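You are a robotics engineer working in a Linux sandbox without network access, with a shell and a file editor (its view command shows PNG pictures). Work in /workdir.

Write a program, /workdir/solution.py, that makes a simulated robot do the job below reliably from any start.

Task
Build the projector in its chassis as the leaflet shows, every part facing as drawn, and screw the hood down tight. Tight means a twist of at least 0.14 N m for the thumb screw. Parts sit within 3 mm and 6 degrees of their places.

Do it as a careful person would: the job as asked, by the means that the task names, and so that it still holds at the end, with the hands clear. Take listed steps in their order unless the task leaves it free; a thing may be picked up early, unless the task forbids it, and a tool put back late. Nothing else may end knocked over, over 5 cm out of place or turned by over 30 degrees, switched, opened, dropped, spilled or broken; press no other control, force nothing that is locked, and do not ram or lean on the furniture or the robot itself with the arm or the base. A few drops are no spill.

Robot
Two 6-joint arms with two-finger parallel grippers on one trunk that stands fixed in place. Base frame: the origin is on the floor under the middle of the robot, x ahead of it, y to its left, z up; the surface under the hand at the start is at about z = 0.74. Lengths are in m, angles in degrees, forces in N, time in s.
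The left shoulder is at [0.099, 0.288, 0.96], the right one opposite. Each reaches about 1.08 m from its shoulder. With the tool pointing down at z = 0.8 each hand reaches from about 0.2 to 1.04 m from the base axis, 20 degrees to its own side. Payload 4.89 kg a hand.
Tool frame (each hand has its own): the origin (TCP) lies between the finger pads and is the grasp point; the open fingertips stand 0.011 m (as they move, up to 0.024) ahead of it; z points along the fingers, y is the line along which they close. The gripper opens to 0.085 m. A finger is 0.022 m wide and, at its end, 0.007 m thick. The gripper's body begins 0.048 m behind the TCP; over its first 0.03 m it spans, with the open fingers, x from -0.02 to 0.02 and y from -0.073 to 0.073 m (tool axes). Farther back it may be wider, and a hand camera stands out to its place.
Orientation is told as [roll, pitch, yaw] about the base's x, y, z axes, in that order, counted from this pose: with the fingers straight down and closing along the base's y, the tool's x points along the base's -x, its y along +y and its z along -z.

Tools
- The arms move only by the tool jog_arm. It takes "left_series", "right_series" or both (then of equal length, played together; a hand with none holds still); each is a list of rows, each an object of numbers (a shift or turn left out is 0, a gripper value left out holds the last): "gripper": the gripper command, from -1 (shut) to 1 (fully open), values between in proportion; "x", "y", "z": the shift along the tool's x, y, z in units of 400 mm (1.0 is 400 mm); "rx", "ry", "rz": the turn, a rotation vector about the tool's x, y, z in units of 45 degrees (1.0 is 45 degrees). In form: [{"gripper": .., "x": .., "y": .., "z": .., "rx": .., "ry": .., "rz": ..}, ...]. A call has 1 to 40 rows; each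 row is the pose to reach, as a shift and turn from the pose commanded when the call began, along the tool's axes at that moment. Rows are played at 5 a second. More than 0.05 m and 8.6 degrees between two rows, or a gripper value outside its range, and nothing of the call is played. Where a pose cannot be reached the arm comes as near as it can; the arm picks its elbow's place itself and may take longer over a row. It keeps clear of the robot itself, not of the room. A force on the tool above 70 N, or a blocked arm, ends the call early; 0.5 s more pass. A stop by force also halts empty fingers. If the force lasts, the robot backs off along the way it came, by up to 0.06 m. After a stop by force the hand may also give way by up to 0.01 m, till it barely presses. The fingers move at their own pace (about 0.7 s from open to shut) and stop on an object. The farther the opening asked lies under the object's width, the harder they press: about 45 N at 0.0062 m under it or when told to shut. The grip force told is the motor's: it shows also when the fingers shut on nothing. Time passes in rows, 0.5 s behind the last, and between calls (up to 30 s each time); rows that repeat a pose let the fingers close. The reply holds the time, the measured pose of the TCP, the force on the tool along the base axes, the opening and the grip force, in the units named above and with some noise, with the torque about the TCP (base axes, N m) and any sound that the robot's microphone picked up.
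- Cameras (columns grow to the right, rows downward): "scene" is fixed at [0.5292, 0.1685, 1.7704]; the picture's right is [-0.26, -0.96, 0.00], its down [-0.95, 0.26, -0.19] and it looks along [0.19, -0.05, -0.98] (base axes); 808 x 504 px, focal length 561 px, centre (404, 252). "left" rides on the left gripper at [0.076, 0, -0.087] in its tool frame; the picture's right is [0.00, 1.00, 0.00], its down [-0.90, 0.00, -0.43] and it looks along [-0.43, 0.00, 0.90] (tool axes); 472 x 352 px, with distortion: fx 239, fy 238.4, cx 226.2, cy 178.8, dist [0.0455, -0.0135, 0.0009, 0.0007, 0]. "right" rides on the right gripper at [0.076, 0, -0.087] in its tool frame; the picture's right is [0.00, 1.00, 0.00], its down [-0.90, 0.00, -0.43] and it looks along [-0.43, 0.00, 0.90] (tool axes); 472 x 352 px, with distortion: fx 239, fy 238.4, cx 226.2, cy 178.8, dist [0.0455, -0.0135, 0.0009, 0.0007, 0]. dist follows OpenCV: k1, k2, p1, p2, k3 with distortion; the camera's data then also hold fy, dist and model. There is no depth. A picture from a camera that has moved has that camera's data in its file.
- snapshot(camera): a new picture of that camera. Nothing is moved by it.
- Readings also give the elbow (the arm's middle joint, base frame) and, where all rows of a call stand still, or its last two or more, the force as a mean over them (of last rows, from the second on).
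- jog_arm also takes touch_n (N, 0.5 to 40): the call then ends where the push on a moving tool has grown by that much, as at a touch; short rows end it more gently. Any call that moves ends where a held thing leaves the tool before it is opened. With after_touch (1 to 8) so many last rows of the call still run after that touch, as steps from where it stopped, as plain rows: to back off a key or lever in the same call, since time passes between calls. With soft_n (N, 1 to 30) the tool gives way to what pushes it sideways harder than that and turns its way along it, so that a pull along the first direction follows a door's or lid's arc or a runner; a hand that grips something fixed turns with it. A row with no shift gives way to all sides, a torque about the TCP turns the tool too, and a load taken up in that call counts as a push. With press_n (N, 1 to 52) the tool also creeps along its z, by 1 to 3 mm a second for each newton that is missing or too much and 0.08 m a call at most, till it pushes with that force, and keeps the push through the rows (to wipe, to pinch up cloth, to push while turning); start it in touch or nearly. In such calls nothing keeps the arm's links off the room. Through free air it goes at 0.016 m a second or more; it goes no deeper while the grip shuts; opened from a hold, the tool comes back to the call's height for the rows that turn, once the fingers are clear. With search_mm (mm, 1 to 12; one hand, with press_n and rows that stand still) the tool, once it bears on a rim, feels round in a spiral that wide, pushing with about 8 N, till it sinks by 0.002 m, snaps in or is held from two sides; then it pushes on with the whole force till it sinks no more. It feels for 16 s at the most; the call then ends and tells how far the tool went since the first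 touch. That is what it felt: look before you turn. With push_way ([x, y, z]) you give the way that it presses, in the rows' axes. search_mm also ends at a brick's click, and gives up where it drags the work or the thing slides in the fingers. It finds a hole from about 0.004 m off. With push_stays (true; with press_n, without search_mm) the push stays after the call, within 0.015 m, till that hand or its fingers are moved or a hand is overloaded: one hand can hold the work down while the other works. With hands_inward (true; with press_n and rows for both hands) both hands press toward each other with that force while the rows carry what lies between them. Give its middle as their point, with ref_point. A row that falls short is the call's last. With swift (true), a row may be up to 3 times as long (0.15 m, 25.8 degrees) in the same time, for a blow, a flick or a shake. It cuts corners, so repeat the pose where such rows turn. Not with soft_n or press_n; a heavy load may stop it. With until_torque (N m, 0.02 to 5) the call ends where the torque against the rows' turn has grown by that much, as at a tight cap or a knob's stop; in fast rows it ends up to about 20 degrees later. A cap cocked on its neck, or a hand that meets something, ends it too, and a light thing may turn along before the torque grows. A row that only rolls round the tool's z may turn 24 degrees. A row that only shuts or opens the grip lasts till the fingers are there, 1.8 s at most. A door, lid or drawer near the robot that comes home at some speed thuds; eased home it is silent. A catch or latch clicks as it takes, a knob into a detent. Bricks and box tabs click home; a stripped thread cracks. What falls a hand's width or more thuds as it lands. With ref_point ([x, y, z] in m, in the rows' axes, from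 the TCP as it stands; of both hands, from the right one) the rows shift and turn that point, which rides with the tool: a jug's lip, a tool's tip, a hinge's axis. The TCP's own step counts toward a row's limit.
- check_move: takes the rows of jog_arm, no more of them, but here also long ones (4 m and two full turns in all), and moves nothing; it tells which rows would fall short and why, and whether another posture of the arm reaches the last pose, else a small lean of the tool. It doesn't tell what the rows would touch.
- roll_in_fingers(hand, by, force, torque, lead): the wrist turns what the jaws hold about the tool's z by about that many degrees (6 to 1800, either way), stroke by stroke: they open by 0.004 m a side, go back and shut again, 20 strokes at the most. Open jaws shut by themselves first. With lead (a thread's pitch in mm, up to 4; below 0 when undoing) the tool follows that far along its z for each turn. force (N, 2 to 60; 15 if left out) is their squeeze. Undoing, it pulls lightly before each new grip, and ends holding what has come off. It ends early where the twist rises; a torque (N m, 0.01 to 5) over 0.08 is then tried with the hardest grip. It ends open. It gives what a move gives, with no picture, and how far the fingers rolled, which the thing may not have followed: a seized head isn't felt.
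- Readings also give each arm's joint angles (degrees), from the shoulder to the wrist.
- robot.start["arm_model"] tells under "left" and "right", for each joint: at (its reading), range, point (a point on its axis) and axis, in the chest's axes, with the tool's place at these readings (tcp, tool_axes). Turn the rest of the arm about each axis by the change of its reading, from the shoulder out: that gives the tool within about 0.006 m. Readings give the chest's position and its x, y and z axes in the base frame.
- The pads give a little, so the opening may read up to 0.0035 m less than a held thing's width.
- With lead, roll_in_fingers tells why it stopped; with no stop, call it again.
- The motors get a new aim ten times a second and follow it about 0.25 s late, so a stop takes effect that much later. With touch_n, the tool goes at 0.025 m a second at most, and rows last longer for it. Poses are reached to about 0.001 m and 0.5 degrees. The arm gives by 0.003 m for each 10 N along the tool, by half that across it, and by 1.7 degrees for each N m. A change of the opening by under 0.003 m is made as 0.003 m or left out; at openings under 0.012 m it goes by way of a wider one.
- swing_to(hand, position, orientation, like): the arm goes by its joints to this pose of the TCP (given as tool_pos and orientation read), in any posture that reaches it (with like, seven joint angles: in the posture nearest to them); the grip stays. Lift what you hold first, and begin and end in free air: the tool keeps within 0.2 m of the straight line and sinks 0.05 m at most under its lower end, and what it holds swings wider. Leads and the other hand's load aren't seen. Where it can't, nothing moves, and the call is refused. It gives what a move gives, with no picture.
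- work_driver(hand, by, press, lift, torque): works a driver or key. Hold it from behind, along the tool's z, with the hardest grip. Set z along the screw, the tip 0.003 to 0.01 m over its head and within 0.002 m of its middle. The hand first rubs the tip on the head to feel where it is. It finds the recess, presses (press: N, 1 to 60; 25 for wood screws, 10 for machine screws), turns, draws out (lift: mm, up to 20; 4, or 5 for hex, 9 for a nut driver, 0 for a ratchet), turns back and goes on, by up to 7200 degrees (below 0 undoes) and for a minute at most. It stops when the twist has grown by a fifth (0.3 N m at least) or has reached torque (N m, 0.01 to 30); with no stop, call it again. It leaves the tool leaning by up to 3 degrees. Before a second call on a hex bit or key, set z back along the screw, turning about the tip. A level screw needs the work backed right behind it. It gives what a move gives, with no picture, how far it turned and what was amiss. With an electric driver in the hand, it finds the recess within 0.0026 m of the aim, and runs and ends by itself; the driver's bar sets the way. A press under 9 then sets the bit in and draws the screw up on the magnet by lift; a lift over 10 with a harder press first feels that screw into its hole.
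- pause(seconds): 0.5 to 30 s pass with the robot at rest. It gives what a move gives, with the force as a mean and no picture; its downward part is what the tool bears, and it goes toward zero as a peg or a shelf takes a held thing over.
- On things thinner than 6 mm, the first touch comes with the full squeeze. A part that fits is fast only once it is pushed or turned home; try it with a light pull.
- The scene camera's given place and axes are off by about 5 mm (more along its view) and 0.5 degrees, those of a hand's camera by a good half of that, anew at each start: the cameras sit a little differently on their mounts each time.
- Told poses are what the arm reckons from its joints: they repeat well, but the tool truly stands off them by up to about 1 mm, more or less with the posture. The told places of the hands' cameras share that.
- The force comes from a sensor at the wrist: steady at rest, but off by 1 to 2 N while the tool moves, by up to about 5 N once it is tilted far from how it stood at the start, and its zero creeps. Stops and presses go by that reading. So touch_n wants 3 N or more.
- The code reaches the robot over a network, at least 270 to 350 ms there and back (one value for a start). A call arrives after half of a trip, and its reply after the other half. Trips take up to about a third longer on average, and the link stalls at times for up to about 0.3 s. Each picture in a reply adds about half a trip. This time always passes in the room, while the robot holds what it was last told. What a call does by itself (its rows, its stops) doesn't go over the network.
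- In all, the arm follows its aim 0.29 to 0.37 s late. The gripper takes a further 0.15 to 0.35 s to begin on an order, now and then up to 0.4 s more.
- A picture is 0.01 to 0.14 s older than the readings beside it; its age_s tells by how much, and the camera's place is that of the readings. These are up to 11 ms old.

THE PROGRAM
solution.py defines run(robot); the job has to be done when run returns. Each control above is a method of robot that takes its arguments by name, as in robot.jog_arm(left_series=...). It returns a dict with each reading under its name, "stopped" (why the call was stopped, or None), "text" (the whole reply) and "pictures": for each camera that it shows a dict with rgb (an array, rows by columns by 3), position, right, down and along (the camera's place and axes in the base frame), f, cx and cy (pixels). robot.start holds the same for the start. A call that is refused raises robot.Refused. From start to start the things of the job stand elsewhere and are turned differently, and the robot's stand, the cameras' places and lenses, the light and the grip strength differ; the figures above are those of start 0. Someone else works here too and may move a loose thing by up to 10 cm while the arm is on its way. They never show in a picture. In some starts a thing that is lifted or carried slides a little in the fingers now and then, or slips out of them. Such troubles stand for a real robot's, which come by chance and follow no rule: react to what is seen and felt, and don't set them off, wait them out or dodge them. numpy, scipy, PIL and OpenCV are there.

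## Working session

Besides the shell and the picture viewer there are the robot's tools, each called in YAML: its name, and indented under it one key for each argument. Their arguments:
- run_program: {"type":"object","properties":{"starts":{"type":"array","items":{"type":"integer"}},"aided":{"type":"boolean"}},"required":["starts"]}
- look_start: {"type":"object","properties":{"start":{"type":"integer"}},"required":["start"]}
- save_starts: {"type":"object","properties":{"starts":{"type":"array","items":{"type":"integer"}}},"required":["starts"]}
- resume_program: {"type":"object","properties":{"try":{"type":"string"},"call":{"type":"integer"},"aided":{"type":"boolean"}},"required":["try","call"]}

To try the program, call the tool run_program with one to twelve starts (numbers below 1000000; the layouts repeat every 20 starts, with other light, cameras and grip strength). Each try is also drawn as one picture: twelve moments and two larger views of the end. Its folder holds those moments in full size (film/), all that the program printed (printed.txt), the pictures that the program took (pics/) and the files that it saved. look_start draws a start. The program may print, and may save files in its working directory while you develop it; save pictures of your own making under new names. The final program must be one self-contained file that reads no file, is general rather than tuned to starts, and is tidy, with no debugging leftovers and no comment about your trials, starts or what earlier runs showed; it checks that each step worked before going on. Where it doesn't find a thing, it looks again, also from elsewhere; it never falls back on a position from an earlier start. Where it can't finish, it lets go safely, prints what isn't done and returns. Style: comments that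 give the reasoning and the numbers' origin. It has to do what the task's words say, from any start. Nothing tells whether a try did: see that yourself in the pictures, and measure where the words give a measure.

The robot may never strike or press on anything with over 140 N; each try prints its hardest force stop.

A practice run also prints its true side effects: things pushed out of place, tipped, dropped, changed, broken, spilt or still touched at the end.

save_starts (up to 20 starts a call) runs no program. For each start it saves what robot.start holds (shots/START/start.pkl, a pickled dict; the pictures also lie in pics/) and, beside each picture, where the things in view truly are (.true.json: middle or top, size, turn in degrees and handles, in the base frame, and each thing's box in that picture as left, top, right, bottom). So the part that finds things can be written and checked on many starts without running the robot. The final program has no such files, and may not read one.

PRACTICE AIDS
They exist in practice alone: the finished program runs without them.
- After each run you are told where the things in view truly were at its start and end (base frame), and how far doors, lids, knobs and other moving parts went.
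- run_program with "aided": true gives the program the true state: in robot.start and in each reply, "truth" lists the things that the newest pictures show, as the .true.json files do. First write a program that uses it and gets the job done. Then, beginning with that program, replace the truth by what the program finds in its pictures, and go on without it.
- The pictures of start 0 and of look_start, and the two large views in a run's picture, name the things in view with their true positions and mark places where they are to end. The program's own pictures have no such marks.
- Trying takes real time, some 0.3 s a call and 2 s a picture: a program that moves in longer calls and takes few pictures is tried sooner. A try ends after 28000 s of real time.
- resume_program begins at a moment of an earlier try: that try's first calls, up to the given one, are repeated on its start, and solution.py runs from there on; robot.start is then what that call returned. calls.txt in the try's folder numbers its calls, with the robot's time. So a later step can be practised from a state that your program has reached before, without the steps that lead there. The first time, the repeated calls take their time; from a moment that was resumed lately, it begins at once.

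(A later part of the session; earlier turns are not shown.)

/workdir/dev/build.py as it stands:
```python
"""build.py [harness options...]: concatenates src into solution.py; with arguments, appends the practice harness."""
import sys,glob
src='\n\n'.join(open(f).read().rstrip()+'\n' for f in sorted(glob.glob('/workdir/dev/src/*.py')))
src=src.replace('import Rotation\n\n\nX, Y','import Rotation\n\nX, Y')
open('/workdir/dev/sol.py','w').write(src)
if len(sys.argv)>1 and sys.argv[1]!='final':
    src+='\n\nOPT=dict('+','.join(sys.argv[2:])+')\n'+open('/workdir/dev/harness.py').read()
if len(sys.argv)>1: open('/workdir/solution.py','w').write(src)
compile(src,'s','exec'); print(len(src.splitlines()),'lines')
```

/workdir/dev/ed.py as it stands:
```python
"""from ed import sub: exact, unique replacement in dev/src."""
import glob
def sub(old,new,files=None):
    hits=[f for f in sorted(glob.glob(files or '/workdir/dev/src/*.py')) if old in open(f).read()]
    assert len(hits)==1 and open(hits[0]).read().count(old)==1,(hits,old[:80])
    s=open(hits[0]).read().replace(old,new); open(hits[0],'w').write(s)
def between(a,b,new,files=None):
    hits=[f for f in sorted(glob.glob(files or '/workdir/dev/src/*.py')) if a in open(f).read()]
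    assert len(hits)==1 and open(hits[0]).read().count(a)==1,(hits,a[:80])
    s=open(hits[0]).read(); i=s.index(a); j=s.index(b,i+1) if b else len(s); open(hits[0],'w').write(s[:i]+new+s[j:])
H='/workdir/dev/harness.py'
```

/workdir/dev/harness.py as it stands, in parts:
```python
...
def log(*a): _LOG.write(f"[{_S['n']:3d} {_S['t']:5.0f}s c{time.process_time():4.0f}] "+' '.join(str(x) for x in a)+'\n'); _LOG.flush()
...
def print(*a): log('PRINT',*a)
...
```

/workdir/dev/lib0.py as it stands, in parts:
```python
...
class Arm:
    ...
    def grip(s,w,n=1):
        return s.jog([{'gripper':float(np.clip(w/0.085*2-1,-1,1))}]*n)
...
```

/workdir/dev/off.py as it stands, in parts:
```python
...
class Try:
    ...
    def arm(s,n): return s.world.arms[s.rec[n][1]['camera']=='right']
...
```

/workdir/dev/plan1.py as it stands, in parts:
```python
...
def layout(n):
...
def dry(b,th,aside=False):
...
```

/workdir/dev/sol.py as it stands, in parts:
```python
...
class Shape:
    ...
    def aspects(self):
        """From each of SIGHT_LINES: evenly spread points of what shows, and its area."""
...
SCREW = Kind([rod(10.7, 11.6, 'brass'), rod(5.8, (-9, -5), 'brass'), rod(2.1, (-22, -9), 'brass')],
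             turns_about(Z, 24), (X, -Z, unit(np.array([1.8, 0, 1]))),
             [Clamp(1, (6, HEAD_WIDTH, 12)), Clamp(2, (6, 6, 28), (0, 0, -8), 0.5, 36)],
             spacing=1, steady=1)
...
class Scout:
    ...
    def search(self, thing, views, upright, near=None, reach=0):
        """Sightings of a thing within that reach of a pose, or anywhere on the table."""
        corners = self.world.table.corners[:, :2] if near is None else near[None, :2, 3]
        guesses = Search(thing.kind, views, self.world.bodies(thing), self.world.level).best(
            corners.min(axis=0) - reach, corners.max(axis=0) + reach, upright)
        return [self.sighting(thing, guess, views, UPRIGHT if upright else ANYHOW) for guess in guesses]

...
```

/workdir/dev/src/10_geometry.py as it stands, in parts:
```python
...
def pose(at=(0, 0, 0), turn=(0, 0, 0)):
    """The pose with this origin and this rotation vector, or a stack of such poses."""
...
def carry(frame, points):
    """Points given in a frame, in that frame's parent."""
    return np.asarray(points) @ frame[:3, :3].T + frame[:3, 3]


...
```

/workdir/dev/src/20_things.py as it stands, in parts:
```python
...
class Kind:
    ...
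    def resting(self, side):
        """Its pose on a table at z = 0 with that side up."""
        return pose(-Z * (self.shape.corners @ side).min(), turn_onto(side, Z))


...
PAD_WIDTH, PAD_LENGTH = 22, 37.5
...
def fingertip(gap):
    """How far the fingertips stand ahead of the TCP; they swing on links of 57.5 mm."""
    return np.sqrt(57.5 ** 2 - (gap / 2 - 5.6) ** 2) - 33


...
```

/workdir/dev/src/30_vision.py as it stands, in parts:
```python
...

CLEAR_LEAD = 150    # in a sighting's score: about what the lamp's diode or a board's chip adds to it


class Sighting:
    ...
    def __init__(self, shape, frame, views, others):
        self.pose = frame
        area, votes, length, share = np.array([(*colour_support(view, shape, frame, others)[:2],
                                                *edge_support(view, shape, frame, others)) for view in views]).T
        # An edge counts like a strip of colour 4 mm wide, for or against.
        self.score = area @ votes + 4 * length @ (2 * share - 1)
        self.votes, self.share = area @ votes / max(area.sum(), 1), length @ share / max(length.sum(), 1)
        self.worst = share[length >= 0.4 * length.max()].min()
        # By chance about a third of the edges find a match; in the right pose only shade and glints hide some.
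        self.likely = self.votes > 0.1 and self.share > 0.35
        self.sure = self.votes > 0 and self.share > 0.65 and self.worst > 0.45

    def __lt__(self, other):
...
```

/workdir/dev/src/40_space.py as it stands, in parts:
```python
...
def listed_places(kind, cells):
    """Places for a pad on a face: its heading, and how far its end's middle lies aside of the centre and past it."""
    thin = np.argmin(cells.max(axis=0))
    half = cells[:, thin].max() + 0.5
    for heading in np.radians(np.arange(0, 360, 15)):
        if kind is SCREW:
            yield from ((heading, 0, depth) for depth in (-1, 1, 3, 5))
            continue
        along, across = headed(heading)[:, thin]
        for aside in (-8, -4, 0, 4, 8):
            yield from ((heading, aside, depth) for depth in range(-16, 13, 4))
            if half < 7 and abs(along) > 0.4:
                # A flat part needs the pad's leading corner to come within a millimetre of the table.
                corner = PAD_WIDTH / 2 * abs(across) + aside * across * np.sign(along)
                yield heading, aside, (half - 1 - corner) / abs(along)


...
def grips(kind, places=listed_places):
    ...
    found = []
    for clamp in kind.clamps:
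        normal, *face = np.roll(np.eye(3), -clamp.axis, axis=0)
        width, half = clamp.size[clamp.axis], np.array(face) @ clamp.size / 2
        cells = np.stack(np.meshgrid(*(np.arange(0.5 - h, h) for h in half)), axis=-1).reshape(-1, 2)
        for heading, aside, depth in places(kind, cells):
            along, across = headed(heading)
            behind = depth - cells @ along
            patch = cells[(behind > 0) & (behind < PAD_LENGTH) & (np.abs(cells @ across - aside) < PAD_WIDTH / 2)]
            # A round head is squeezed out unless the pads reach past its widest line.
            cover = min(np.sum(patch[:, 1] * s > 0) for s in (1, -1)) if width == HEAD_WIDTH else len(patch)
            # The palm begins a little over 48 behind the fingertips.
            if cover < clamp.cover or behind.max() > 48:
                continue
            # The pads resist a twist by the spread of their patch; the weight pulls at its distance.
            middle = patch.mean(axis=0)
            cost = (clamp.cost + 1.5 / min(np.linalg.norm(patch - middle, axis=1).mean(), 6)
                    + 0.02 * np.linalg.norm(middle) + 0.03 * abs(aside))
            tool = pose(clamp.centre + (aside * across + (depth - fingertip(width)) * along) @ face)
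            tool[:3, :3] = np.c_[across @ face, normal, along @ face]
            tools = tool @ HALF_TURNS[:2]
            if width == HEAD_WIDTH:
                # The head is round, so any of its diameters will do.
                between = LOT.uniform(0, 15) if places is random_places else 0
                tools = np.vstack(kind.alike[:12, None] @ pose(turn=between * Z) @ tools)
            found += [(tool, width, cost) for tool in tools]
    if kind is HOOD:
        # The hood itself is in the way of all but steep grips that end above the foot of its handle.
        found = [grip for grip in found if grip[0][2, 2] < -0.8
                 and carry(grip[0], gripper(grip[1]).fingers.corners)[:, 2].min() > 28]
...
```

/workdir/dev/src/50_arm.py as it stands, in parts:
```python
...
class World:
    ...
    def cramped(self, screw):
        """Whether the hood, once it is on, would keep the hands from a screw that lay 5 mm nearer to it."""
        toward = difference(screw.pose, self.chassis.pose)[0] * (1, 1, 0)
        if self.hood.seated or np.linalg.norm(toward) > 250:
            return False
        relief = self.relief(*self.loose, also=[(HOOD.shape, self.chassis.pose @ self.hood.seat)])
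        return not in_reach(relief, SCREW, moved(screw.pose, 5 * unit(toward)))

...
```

View /workdir/runs/020_start26/film.png

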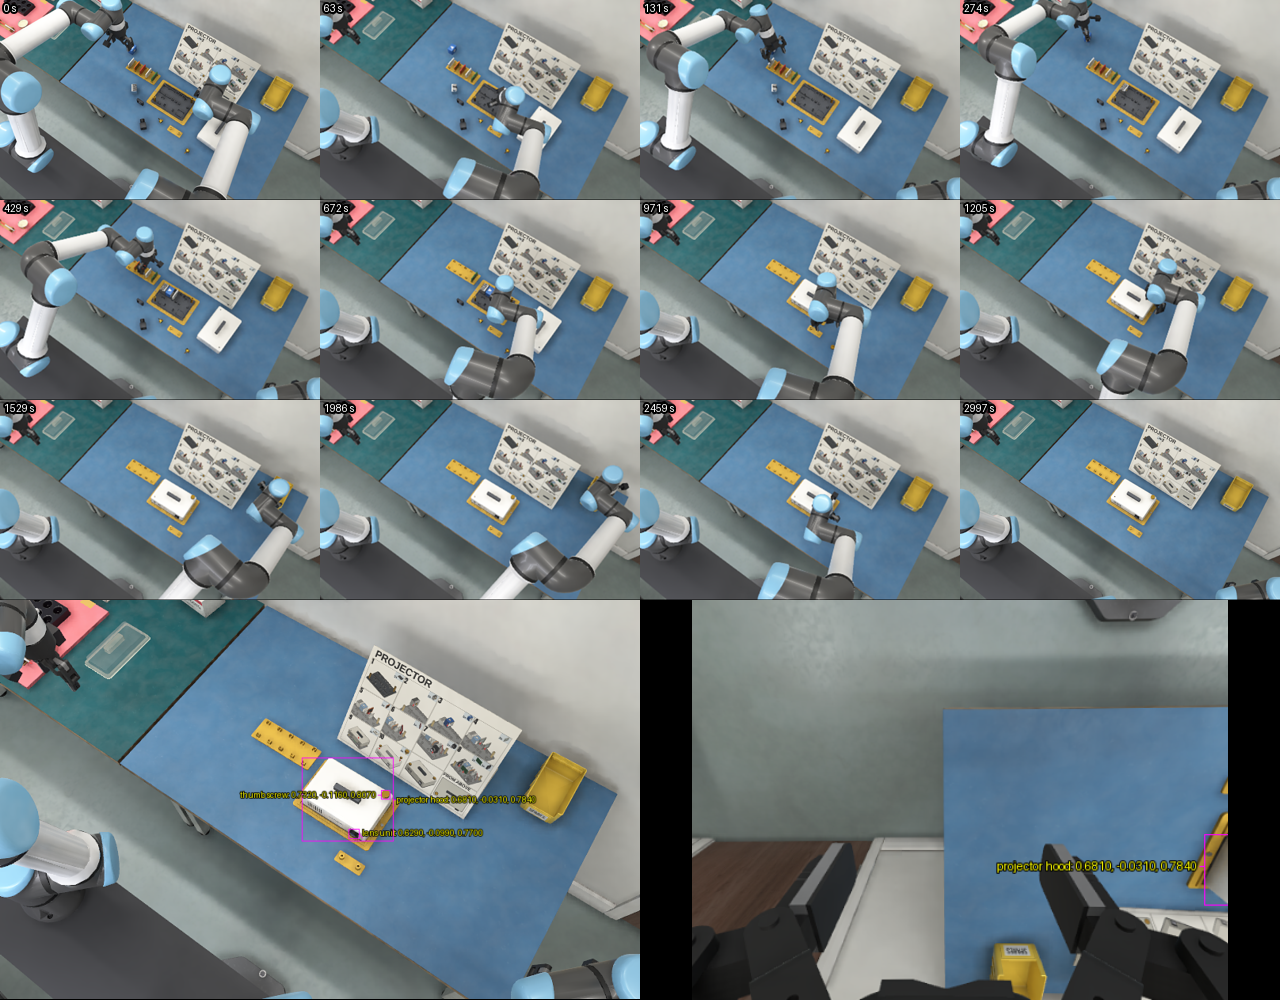

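```bash
cd /workdir/dev; cat > sl2.py <<'E'
import glob,re,collections,sys
n=collections.Counter(); s=collections.Counter(); c=collections.Counter(); per=[]
for f in sorted(glob.glob('/workdir/runs/0[12]*/log.txt')):
    if int(f.split('/')[-2][:3])<13: continue
    key=None; forced=False; ev=[]; k=0
    for l in open(f):
        m=re.search(r'\[ *(\d+) .* plan (.*) (left|right) width (\d+) .*lean (\S+) tip \[(.*)\]',l)
        if m:
            name=m[2].split()[-1]; t=[float(x) for x in m[6].split()]
            key=(name,m[4]) if name!='screw' else (name,m[4],'%.0f'%((t[0]**2+t[1]**2+(t[2]+8*(m[4]=='28'))**2)**.5),'down' if 'STOP' in l and m[5]=='30->60' else ''); n[key]+=1; forced=False; p=int(m[1]); k+=1
        if 'FORCED' in l: forced=True
        if 'slipped out' in l and not forced: s[key]+=1; ev.append('%s#%d+%d'%(key[0],k,int(l[1:].split()[0])-p))
        if 'not closed' in l: c[key]+=1
    per.append(f.split('/')[-2].replace('_start',':')+' '+','.join(ev))
for k in sorted(n): print(k,'carries',n[k],'slips',s[k],'missed',c[k])
print(' | '.join(per))
E
python sl2.py
```

```text
('board', '40') carries 1 slips 0 missed 0
('board', '5') carries 5 slips 0 missed 0
('board', '56') carries 49 slips 0 missed 0
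('fan', '12') carries 1 slips 0 missed 0
('fan', '40') carries 54 slips 2 missed 0
('funnel', '32') carries 1 slips 0 missed 0
('funnel', '43') carries 1 slips 0 missed 0
('funnel', '46') carries 67 slips 1 missed 1
('hood', '16') carries 86 slips 4 missed 0
('lamp', '44') carries 63 slips 2 missed 1
('lens', '44') carries 2 slips 0 missed 0
('lens', '5') carries 9 slips 0 missed 0
('lens', '52') carries 110 slips 0 missed 0
('mirror', '44') carries 2 slips 0 missed 0
('mirror', '5') carries 59 slips 1 missed 0
('mirror', '52') carries 15 slips 1 missed 0
('panel', '44') carries 2 slips 0 missed 0
('panel', '5') carries 1 slips 0 missed 0
('panel', '52') carries 83 slips 0 missed 1
('screw', '22', '1', '') carries 114 slips 7 missed 1
('screw', '22', '1', 'down') carries 6 slips 1 missed 1
('screw', '22', '13', '') carries 1 slips 0 missed 0
('screw', '22', '2', '') carries 1 slips 0 missed 0
('screw', '22', '3', '') carries 40 slips 1 missed 1
('screw', '22', '5', '') carries 16 slips 0 missed 0
('screw', '22', '7', '') carries 2 slips 0 missed 0
('screw', '22', '8', '') carries 2 slips 0 missed 0
('screw', '22', '9', '') carries 1 slips 0 missed 0
('screw', '28', '1', '') carries 2 slips 0 missed 1
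('screw', '28', '3', '') carries 3 slips 0 missed 0
('screw', '28', '5', '') carries 8 slips 0 missed 0
('screw', '28', '8', '') carries 1 slips 0 missed 1
('unit', '32') carries 55 slips 0 missed 1
('unit', '41') carries 1 slips 0 missed 0
('unit', '52') carries 2 slips 0 missed 0
013:10 fan#16+8,hood#18+8 | 014:0  | 014:11 screw#16+7 | 014:14  | 014:18  | 014:2  | 014:9  | 015:1  | 015:12  | 015:15  | 015:16  | 015:17  | 015:3  | 015:5 funnel#2+8,hood#14+8 | 015:7  | 016:24  | 016:25  | 016:26  | 016:28  | 016:32  | 016:34  | 016:39  | 016:52  | 017:42 screw#12+8 | 017:45  | 017:48  | 017:49  | 017:51  | 017:54  | 017:57  | 017:72  | 018:60  | 018:61  | 018:63  | 018:66  | 018:68  | 018:73  | 018:76  | 018:79  | 019:26 lamp#1+7,screw#21+7,screw#33+9,screw#48+8 | 019:28 fan#15+10,screw#22+8 | 019:32  | 019:34  | 019:39  | 019:64  | 019:67  | 019:70  | 020:26 screw#14+8 | 020:28 hood#10+8,hood#11+8,screw#17+7 | 020:32  | 020:34 mirror#8+8,mirror#10+8 | 020:42  | 020:45 screw#14+8 | 020:51  | 020:60 lamp#1+7
```

```bash
cd /workdir/dev; cat > ph.py <<'E'
import glob,re,collections,sys,numpy as np
T=collections.defaultdict(list)
for f in sorted(glob.glob('/workdir/runs/0[12]*/log.txt')):
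    if int(f.split('/')[-2][:3])<16: continue
    stock=False
    for l in open(f):
        if 'stock level' in l: stock=True
        m=re.search(r'\[ *(\d+) .* seen (.*) (\d+) [lr] \((\S+) (\S+) (\S+)\|.*\) s(\S+) v(\S+) e(\S+) w(\S+) (.*)ERR\((\S+) (\S+) (\S+)',l)
        if m and stock and 'UNSURE' not in m[11]:
            err=np.hypot(float(m[12]),float(m[13]))
            T[m[2].split()[-1],err<4].append((float(m[7])/int(m[3]),float(m[8]),float(m[9]),float(m[10]),f.split('/')[-2].replace('_start',':')+','+m[1],round(err),float(m[6])))
for k in sorted(T):
    v=sorted(T[k]); a=np.array([x[:4] for x in v])
    print(k,len(v),'score/view',np.percentile(a[:,0],[0,2,10,50,90,100]).round(),'votes',np.percentile(a[:,1],[0,2,50]),'share',np.percentile(a[:,2],[0,2,10,50,100]))
print('lowest true screws'); [print('  ',np.round(x[:4],2).tolist(),x[4:]) for x in sorted(T['screw',True])[:14]]
print('phantoms'); [print('  ',np.round(x[:4],2).tolist(),x[4:]) for x in sorted(T['screw',False])[::-1][:24]]
E
python ph.py
```

```text
('board', np.True_) 105 score/view [ 824. 1003. 1117. 1410. 1912. 2682.] votes [0.42   0.4808 0.79  ] share [0.73 0.73 0.85 0.92 0.98]
('fan', np.True_) 86 score/view [ 590.  624.  774. 1548. 2026. 2786.] votes [0.36  0.391 0.86 ] share [0.78  0.79  0.815 0.91  0.98 ]
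('funnel', np.True_) 127 score/view [ 566. 1746. 1937. 2438. 2936. 3095.] votes [0.5    0.5152 0.79  ] share [0.69   0.7104 0.76   0.82   0.94  ]
('hood', np.True_) 123 score/view [24377. 24499. 25110. 26451. 27945. 28828.] votes [0.91 0.91 0.96] share [0.86   0.8844 0.91   0.94   0.97  ]
('lamp', np.True_) 112 score/view [2549. 2592. 2804. 3248. 3538. 3645.] votes [0.34   0.3566 0.51  ] share [0.81 0.83 0.86 0.92 0.97]
('lens', np.True_) 268 score/view [ 474.  843. 1176. 1948. 3054. 3644.] votes [0.15   0.2134 0.785 ] share [0.73 0.78 0.81 0.89 0.98]
('mirror', np.True_) 129 score/view [ 882.  974. 1090. 1434. 1792. 3008.] votes [0.41 0.42 0.58] share [0.8    0.8156 0.85   0.91   1.    ]
('panel', np.True_) 128 score/view [ 811.  939. 1104. 1458. 2125. 2810.] votes [0.19  0.36  0.625] share [0.66   0.7254 0.77   0.85   0.99  ]
('screw', np.False_) 90 score/view [ 34.  51.  72. 109. 693. 740.] votes [0.     0.0178 0.56  ] share [0.65   0.6578 0.67   0.755  0.88  ]
('screw', np.True_) 423 score/view [226. 554. 594. 664. 754. 828.] votes [0.16 0.58 0.74] share [0.76  0.8   0.832 0.91  0.97 ]
('unit', np.True_) 95 score/view [ 996. 1040. 1185. 2328. 2556. 2755.] votes [0.36   0.3688 0.9   ] share [0.75   0.7776 0.81   0.89   0.99  ]
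lowest true screws
   [226.5, 0.16, 0.77, 0.7] ('017:42,337', 1, 756.0)
   [403.0, 0.21, 0.88, 0.88] ('017:42,329', 0, 756.0)
   [426.5, 0.44, 0.82, 0.76] ('020:45,324', 1, 755.0)
   [511.5, 0.76, 0.79, 0.75] ('016:32,187', 1, 753.2)
   [535.0, 0.77, 0.81, 0.78] ('016:32,183', 1, 752.7)
   [543.0, 0.75, 0.81, 0.71] ('018:66,403', 1, 816.9)
   [549.0, 0.69, 0.85, 0.84] ('019:34,540', 1, 816.4)
   [551.5, 0.66, 0.86, 0.85] ('017:51,373', 1, 816.4)
   [552.5, 0.63, 0.9, 0.89] ('016:52,81', 1, 752.5)
   [556.0, 0.82, 0.78, 0.68] ('018:60,529', 1, 815.2)
   [562.0, 0.61, 0.9, 0.85] ('019:32,79', 1, 752.8)
   [562.0, 0.69, 0.87, 0.86] ('020:34,496', 2, 815.2)
   [564.0, 0.78, 0.84, 0.8] ('020:34,466', 1, 815.1)
   [564.5, 0.78, 0.82, 0.82] ('018:60,553', 0, 810.4)
phantoms
   [740.5, 0.59, 0.86, 0.82] ('016:34,70', 61, 747.1)
   [730.0, 0.64, 0.84, 0.8] ('020:28,475', 28, 747.0)
   [710.5, 0.67, 0.82, 0.74] ('016:34,96', 61, 747.1)
   [702.0, 0.65, 0.82, 0.75] ('016:34,92', 61, 746.8)
   [700.5, 0.65, 0.82, 0.74] ('016:34,84', 61, 747.3)
   [700.5, 0.65, 0.81, 0.73] ('016:34,80', 61, 747.4)
   [700.0, 0.66, 0.81, 0.74] ('016:34,132', 61, 747.0)
   [697.0, 0.65, 0.81, 0.73] ('016:34,100', 61, 747.2)
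   [696.0, 0.63, 0.81, 0.73] ('016:34,116', 61, 747.4)
   [693.0, 0.61, 0.82, 0.75] ('016:34,148', 61, 747.3)
   [692.0, 0.64, 0.81, 0.74] ('016:34,112', 61, 747.2)
   [691.33, 0.6, 0.82, 0.73] ('016:34,72', 61, 747.1)
   [689.0, 0.64, 0.81, 0.72] ('016:34,120', 61, 747.1)
   [688.5, 0.66, 0.8, 0.74] ('016:34,108', 61, 747.2)
   [687.33, 0.58, 0.83, 0.75] ('020:45,400', 45, 748.7)
   [687.0, 0.64, 0.8, 0.74] ('016:34,76', 61, 747.3)
   [687.0, 0.62, 0.81, 0.74] ('016:34,124', 61, 747.2)
   [685.0, 0.64, 0.8, 0.71] ('016:34,88', 61, 747.2)
   [683.0, 0.64, 0.8, 0.75] ('016:34,136', 61, 747.0)
   [683.0, 0.62, 0.81, 0.74] ('020:45,408', 45, 748.5)
   [682.0, 0.64, 0.8, 0.76] ('016:34,144', 61, 747.3)
   [675.0, 0.61, 0.81, 0.76] ('020:45,398', 45, 748.6)
   [669.5, 0.65, 0.79, 0.77] ('020:28,479', 28, 746.7)
   [664.0, 0.63, 0.8, 0.72] ('016:34,140', 61, 747.3)
```

```bash
cd /workdir/dev; cat >> ph.py <<'E'
print('real phantoms',[ (round(x[0]),x[4]) for x in sorted(T['screw',False])[::-1] if x[0]<550][:14])
E
python ph.py | tail -1; python -c "
from sol import *
print(SCREW.shape.aspects.area.mean())"; W=170 ./lg 017:42 318 362 | head -24; cat plan2.py | head -40
```

```text
real phantoms [(166, '020:26,913'), (165, '020:26,573'), (157, '020:26,1003'), (145, '020:26,606'), (138, '020:26,658'), (135, '020:26,1008'), (135, '020:26,901'), (135, '020:26,808'), (134, '020:26,420'), (134, '020:26,745'), (130, '020:26,608'), (126, '020:26,510'), (124, '020:26,611'), (123, '020:26,550')]
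412.8889481481481
318 reply jog_arm ['stopped in row 10 (left hand): held thing left tool; commanded pose is now measured one']
318 Setback fit first thumb screw: first thumb screw has slipped out of fingers.
329 seen first thumb screw 2 l (844.4 201.3 756|-21.9 -94.4 -19.5) s806 v0.21 e0.88 w0.88 ERR(-.4 -.2 -.2 yaw -116 tilt 96/96)
333 seen hood 2 l (778.9 20.4 774.8|0 0 -89.8) s50642 v0.95 e0.96 w0.96 ERR(-1.1 .4 -.3 yaw 0)
333 refit chassis (0 0 0|0 0 0) ERR(-.6 .4 -.4 yaw 0)
333 seated True hood (-.1 -.5 -.3|0 0 .2)
337 seen first thumb screw 2 l (844.3 201.2 756|-21.3 -93.9 -19.1) s453 v0.16 e0.77 w0.70 ERR(-.5 -.3 -.2 yaw -116 tilt 96/96)
337 plan first thumb screw left width 22 final lean 51->45 tip [-2.1 . -2.1]
341 refit first thumb screw (1.1 -.6 0|0 0 -.1) ERR(.6 -.9 -.2 yaw -116 tilt 96/96)
348 hold (.2 .1 .1|0 -.1 0) ERR(-.8 -.1 0 yaw 168 tilt 0/2)
348 refit hood (1.1 -.6 -.4|0 0 -.1) ERR(0 -.2 -.7 yaw 0)
352 reply jog_arm ["stopped in row 13 (left hand): touch"]
352 let go first thumb screw in seat (-.1 0 .8|.3 .1 -120.2) F [-1.8 2.9 2.2] gape 8 ERR(.2 .1 -.5 yaw 168)
359 seen first thumb screw 2 l (832 -65 814.6|-.8 -.9 -88.6) s1359 v0.82 e0.95 w0.92 ERR(0 -.1 -.5 yaw -71 tilt 1/0)
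359 refit hood (-.3 .1 .2|0 0 .2) ERR(-.4 0 -.5 yaw 0)
359 seated True first thumb screw (.2 -.1 .5|.1 -1.1 1.1)
"""Dry run: each kind in each resting pose at random free places."""
from plan1 import *
rng=np.random.default_rng(int(sys.argv[1]))
for n in map(int,sys.argv[2:]):
    b=layout(n); w=b.world
    for th in w.loose:
        if th.pose is None: th.pose=th.holder.pose@th.seat
    for th in w.loose:
        out=[]
        if 'second' not in th.name and 'panel' not in th.name:
          for side in list(th.kind.sides)*(2 if th.kind is SCREW else 1):
            T0=th.pose; R=w.relief(th)
            while True:
                p=np.r_[T0[:2,3]+rng.uniform(-120,120,2),740]
                if R.around(p,int(th.shape.radius*.9))<741 and w.inland(p)>30: break
            th.pose=pose(p,rng.uniform(0,360)*Z)@th.kind.resting(side)
            try: r=dry(b,th); out.append(r if 'LOOP' in r or th.kind is SCREW else str(r.count('+')+1))
            except Setback as e: out.append(f'[{side} {p[:2].round()} {e}]'); b.scout.arm.load=None; b.scout.arm.follow([aimed((600,200*b.scout.arm.side,HIGH),-Z,0)])
            th.pose=T0
          print(n,th.name,*out,flush=True)
        th.pose=th.holder.pose@th.seat; th.seated=True
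```

```bash
cd /workdir/dev; python - <<'E'
from ed import *
sub("for depth in (-1, 1, 3, 5))","for depth in (-1, 1, 2.5, 4, 7))")
sub("""            patch = cells[(behind > 0) & (behind < PAD_LENGTH) & (np.abs(cells @ across - aside) < PAD_WIDTH / 2)]
""","""            covered = (behind > 0) & (behind < PAD_LENGTH) & (np.abs(cells @ across - aside) < PAD_WIDTH / 2)
            patch = cells[covered]
""")
sub("""                    + 0.02 * np.linalg.norm(middle) + 0.03 * abs(aside))
""","""                    + 0.02 * np.linalg.norm(middle) + 0.03 * abs(aside))
            if kind is SCREW:
                # The pads touch so little of it that a deep hold is worth more than room to spare.
                cost += 0.6 * max(9 - behind[covered].max(), 0)
""")
sub("""        self.sure = self.votes > 0 and self.share > 0.65 and self.worst > 0.45
""","""        self.sure = self.votes > 0 and self.share > 0.65 and self.worst > 0.45 and self.score > LEAST * len(views)
""")
sub("""CLEAR_LEAD = 150    # in a sighting's score: about what the lamp's diode or a board's chip adds to it
""","""# A sighting's score is in square millimetres of what matches.
CLEAR_LEAD = 150    # about what the lamp's diode or a board's chip adds to it
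LEAST = 200         # for each view: half of what a screw, the smallest thing, shows
""")
E
export OMP_NUM_THREADS=1; python build.py; (python plan1.py 0 1 2 3 4 5 6 7 8 9 > out/p1a.txt 2>&1 & python plan1.py 10 11 12 13 14 15 16 17 18 19 > out/p1b.txt 2>&1; wait); cat out/p1a.txt out/p1b.txt | sed -E 's/ (base[0-9]+!)?[lr](44|28:30).* [lr]16/ ../'
cat > plan3.py <<'E'
"""screw grips on layouts, with depth"""
from plan1 import *
import plan1
P=plan1.plan
def pl(*a):
    l=P(*a); t=carry(l.grip,[0,0,fingertip(l.width)])-(0,0,-8*(l.width==28)); print(' d%.1f'%(t@l.grip[:3,2]),end=''); return l
plan1.plan=pl
rng=np.random.default_rng(0)
for n in map(int,sys.argv[1:]):
    b=layout(n); w=b.world; print(n,end=': ')
    for sc in w.screws:
        if w.cramped(sc): print(' A',dry(b,sc,True),end=';')
    for th in w.loose[:-2]: th.pose=th.holder.pose@th.seat; th.seated=True
    for th in w.screws:
        T0=th.pose
        for side in [None]+list(SCREW.sides[1:]):
            if side is not None: th.pose=pose(np.r_[T0[:2,3],740],rng.uniform(0,360)*Z)@SCREW.resting(side)
            try: print('',dry(b,th),end=' |')
            except Setback as e: print('[%s]'%e,end=''); b.scout.arm.load=None
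    print(flush=True)
E
(python plan3.py 0 2 5 8 9 > out/p1a.txt 2>&1 & python plan3.py 11 12 13 14 17 > out/p1b.txt 2>&1; wait); cat out/p1a.txt out/p1b.txt | sed 's/22:30>60/*/g'
```

```text
1957 lines
0 [830.  70.] ..:15>15 l22:30>60 r22+r22:45>45 Tr3 Tl0 16s
1 [780. -30.] .. r22:45>45 r22:45>45 Tr0 Tr0 11s
2 [780.  20.] .. l22:45>45 l22:45>45 Tr0 Tr0 14s
3 [680.  70.] .. l22:45>45 l22:45>45 Tl0 Tl0 11s
4 [680.  70.] .. r22:45>45 l22:45>45 Tl0 Tl0 13s
5 [730.  20.] .. l28+l22:45>45 l22:45>45 Tl0 Tl0 16s
6 [680. -30.] .. r28+r22:45>45 r22:45>45 Tr0 Tr0 16s
7 [730. -30.] .. r22:45>45 r22:45>45 Tr0 Tr0 14s
8 [ 780. -130.] .. r22:45>45 r28+r22:45>45 Tr0 Tr0 16s
9 [730. -80.] .. r22:30>60 r28:15>0+r22:45>45 Tr0 Tr0 16s
10 [730. -80.] .. r22:45>45 r22:45>45 Tr0 Tr0 15s
11 [ 830. -130.] A:r28+ .. r22:45>45 r22:30>60 Tr0 Tr0 13s
12 [830. -30.] A:r22:15>15+ .. r22:45>45 r22:45>45 Tr0 Tr0 14s
13 [ 630. -130.] .. r22:45>45 r28:15>0+r22:45>45 Tr0 Tr0 15s
14 [830. -80.] A:r28:15>0+ .. l22:45>45 r22:45>45 Tr0 Tr0 13s
15 [680. -30.] .. r22:45>45 r22:45>45 Tr0 Tr0 13s
16 [630.  20.] .. l22:30>60 r22:45>45 Tr0 Tr0 13s
17 [780.  70.] .. l22:15>15+l22:45>45 r22:45>45 Tr0 Tr0 16s
18 [630.  70.] .. l22:45>45 l22:45>45 Tl0 Tl0 14s
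19 [780. -30.] .. r22:45>45 l22:45>45 Tr0 Tr0 13s
0:  d4.0 l* | d-1.0 d2.5 l*+l22:45>45 | d4.0 l22:31>30 | d7.0 d2.5 r22+r22:45>45 | d-1.0 d2.5 r*+r22:45>45 | d4.0 r22:20>45 |
2:  d2.5 l22:45>45 | d-1.0 d2.5 l*+l22:45>45 | d4.0 l22:31>30 | d2.5 l22:45>45 | d-1.0 d2.5 l*+l22:45>45 | d4.0 l22:31>30 |
5:  d7.0 d2.5 l28+l22:45>45 | d-1.0 d2.5 l*+l22:45>45 | d4.0 l22:31>30 | d2.5 l22:45>45 | d-1.0 d2.5 l*+l22:45>45 | d4.0 l22:31>30 |
8:  d2.5 r22:45>45 | d-1.0 d2.5 r*+r22:45>45 | d4.0 r22:31>30 | d7.0 d2.5 r28+r22:45>45 | d2.5 d-1.0 d2.5 r22+r*+r22:45>45 | d2.5 r22:20>45 |
9:  d4.0 r* | d-1.0 d2.5 r*+r22:45>45 | d4.0 r22:31>30 | d7.0 d2.5 r28:15>0+r22:45>45 | d2.5 d-1.0 d2.5 r22+r*+r22:45>45 | d4.0 r22:16>45 |
11:  d4.0 A r28+; d2.5 r22:45>45 | d-1.0 d2.5 r*+r22:45>45 | d4.0 r22:31>30 | d4.0 r* | d-1.0 d2.5 r*+r22:45>45 | d4.0 r22:31>30 |
12:  d1.0 A r22:15>15+; d2.5 r22:45>45 | d-1.0 d2.5 r*+r22:45>45 | d4.0 r22:31>30 | d2.5 r22:45>45 | d-1.0 d2.5 r*+r22:45>45 | d4.0 r22:31>30 |
13:  d2.5 r22:45>45 | d-1.0 d2.5 r*+r22:45>45 | d4.0 r22:31>30 | d4.0 d2.5 r28:15>0+r22:45>45 | d-1.0 d2.5 r*+r22:45>45 | d2.5 r22:13>60 |
14:  d7.0 A r28:15>0+; d2.5 l22:45>45 | d-1.0 d2.5 l*+l22:45>45 | d4.0 l22:31>30 | d2.5 r22:45>45 | d-1.0 d2.5 r*+r22:45>45 | d4.0 r22:31>30 |
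17:  d7.0 d2.5 l22:15>15+l22:45>45 | d1.0 d-1.0 d2.5 l22:15>15+l*+l22:45>45 | d1.0 l22:26>60 | d2.5 r22:45>45 | d-1.0 d2.5 r*+r22:45>45 | d4.0 r22:31>30 |
```

```bash
cd /workdir/dev; python build.py dev
```

```text
2068 lines
```

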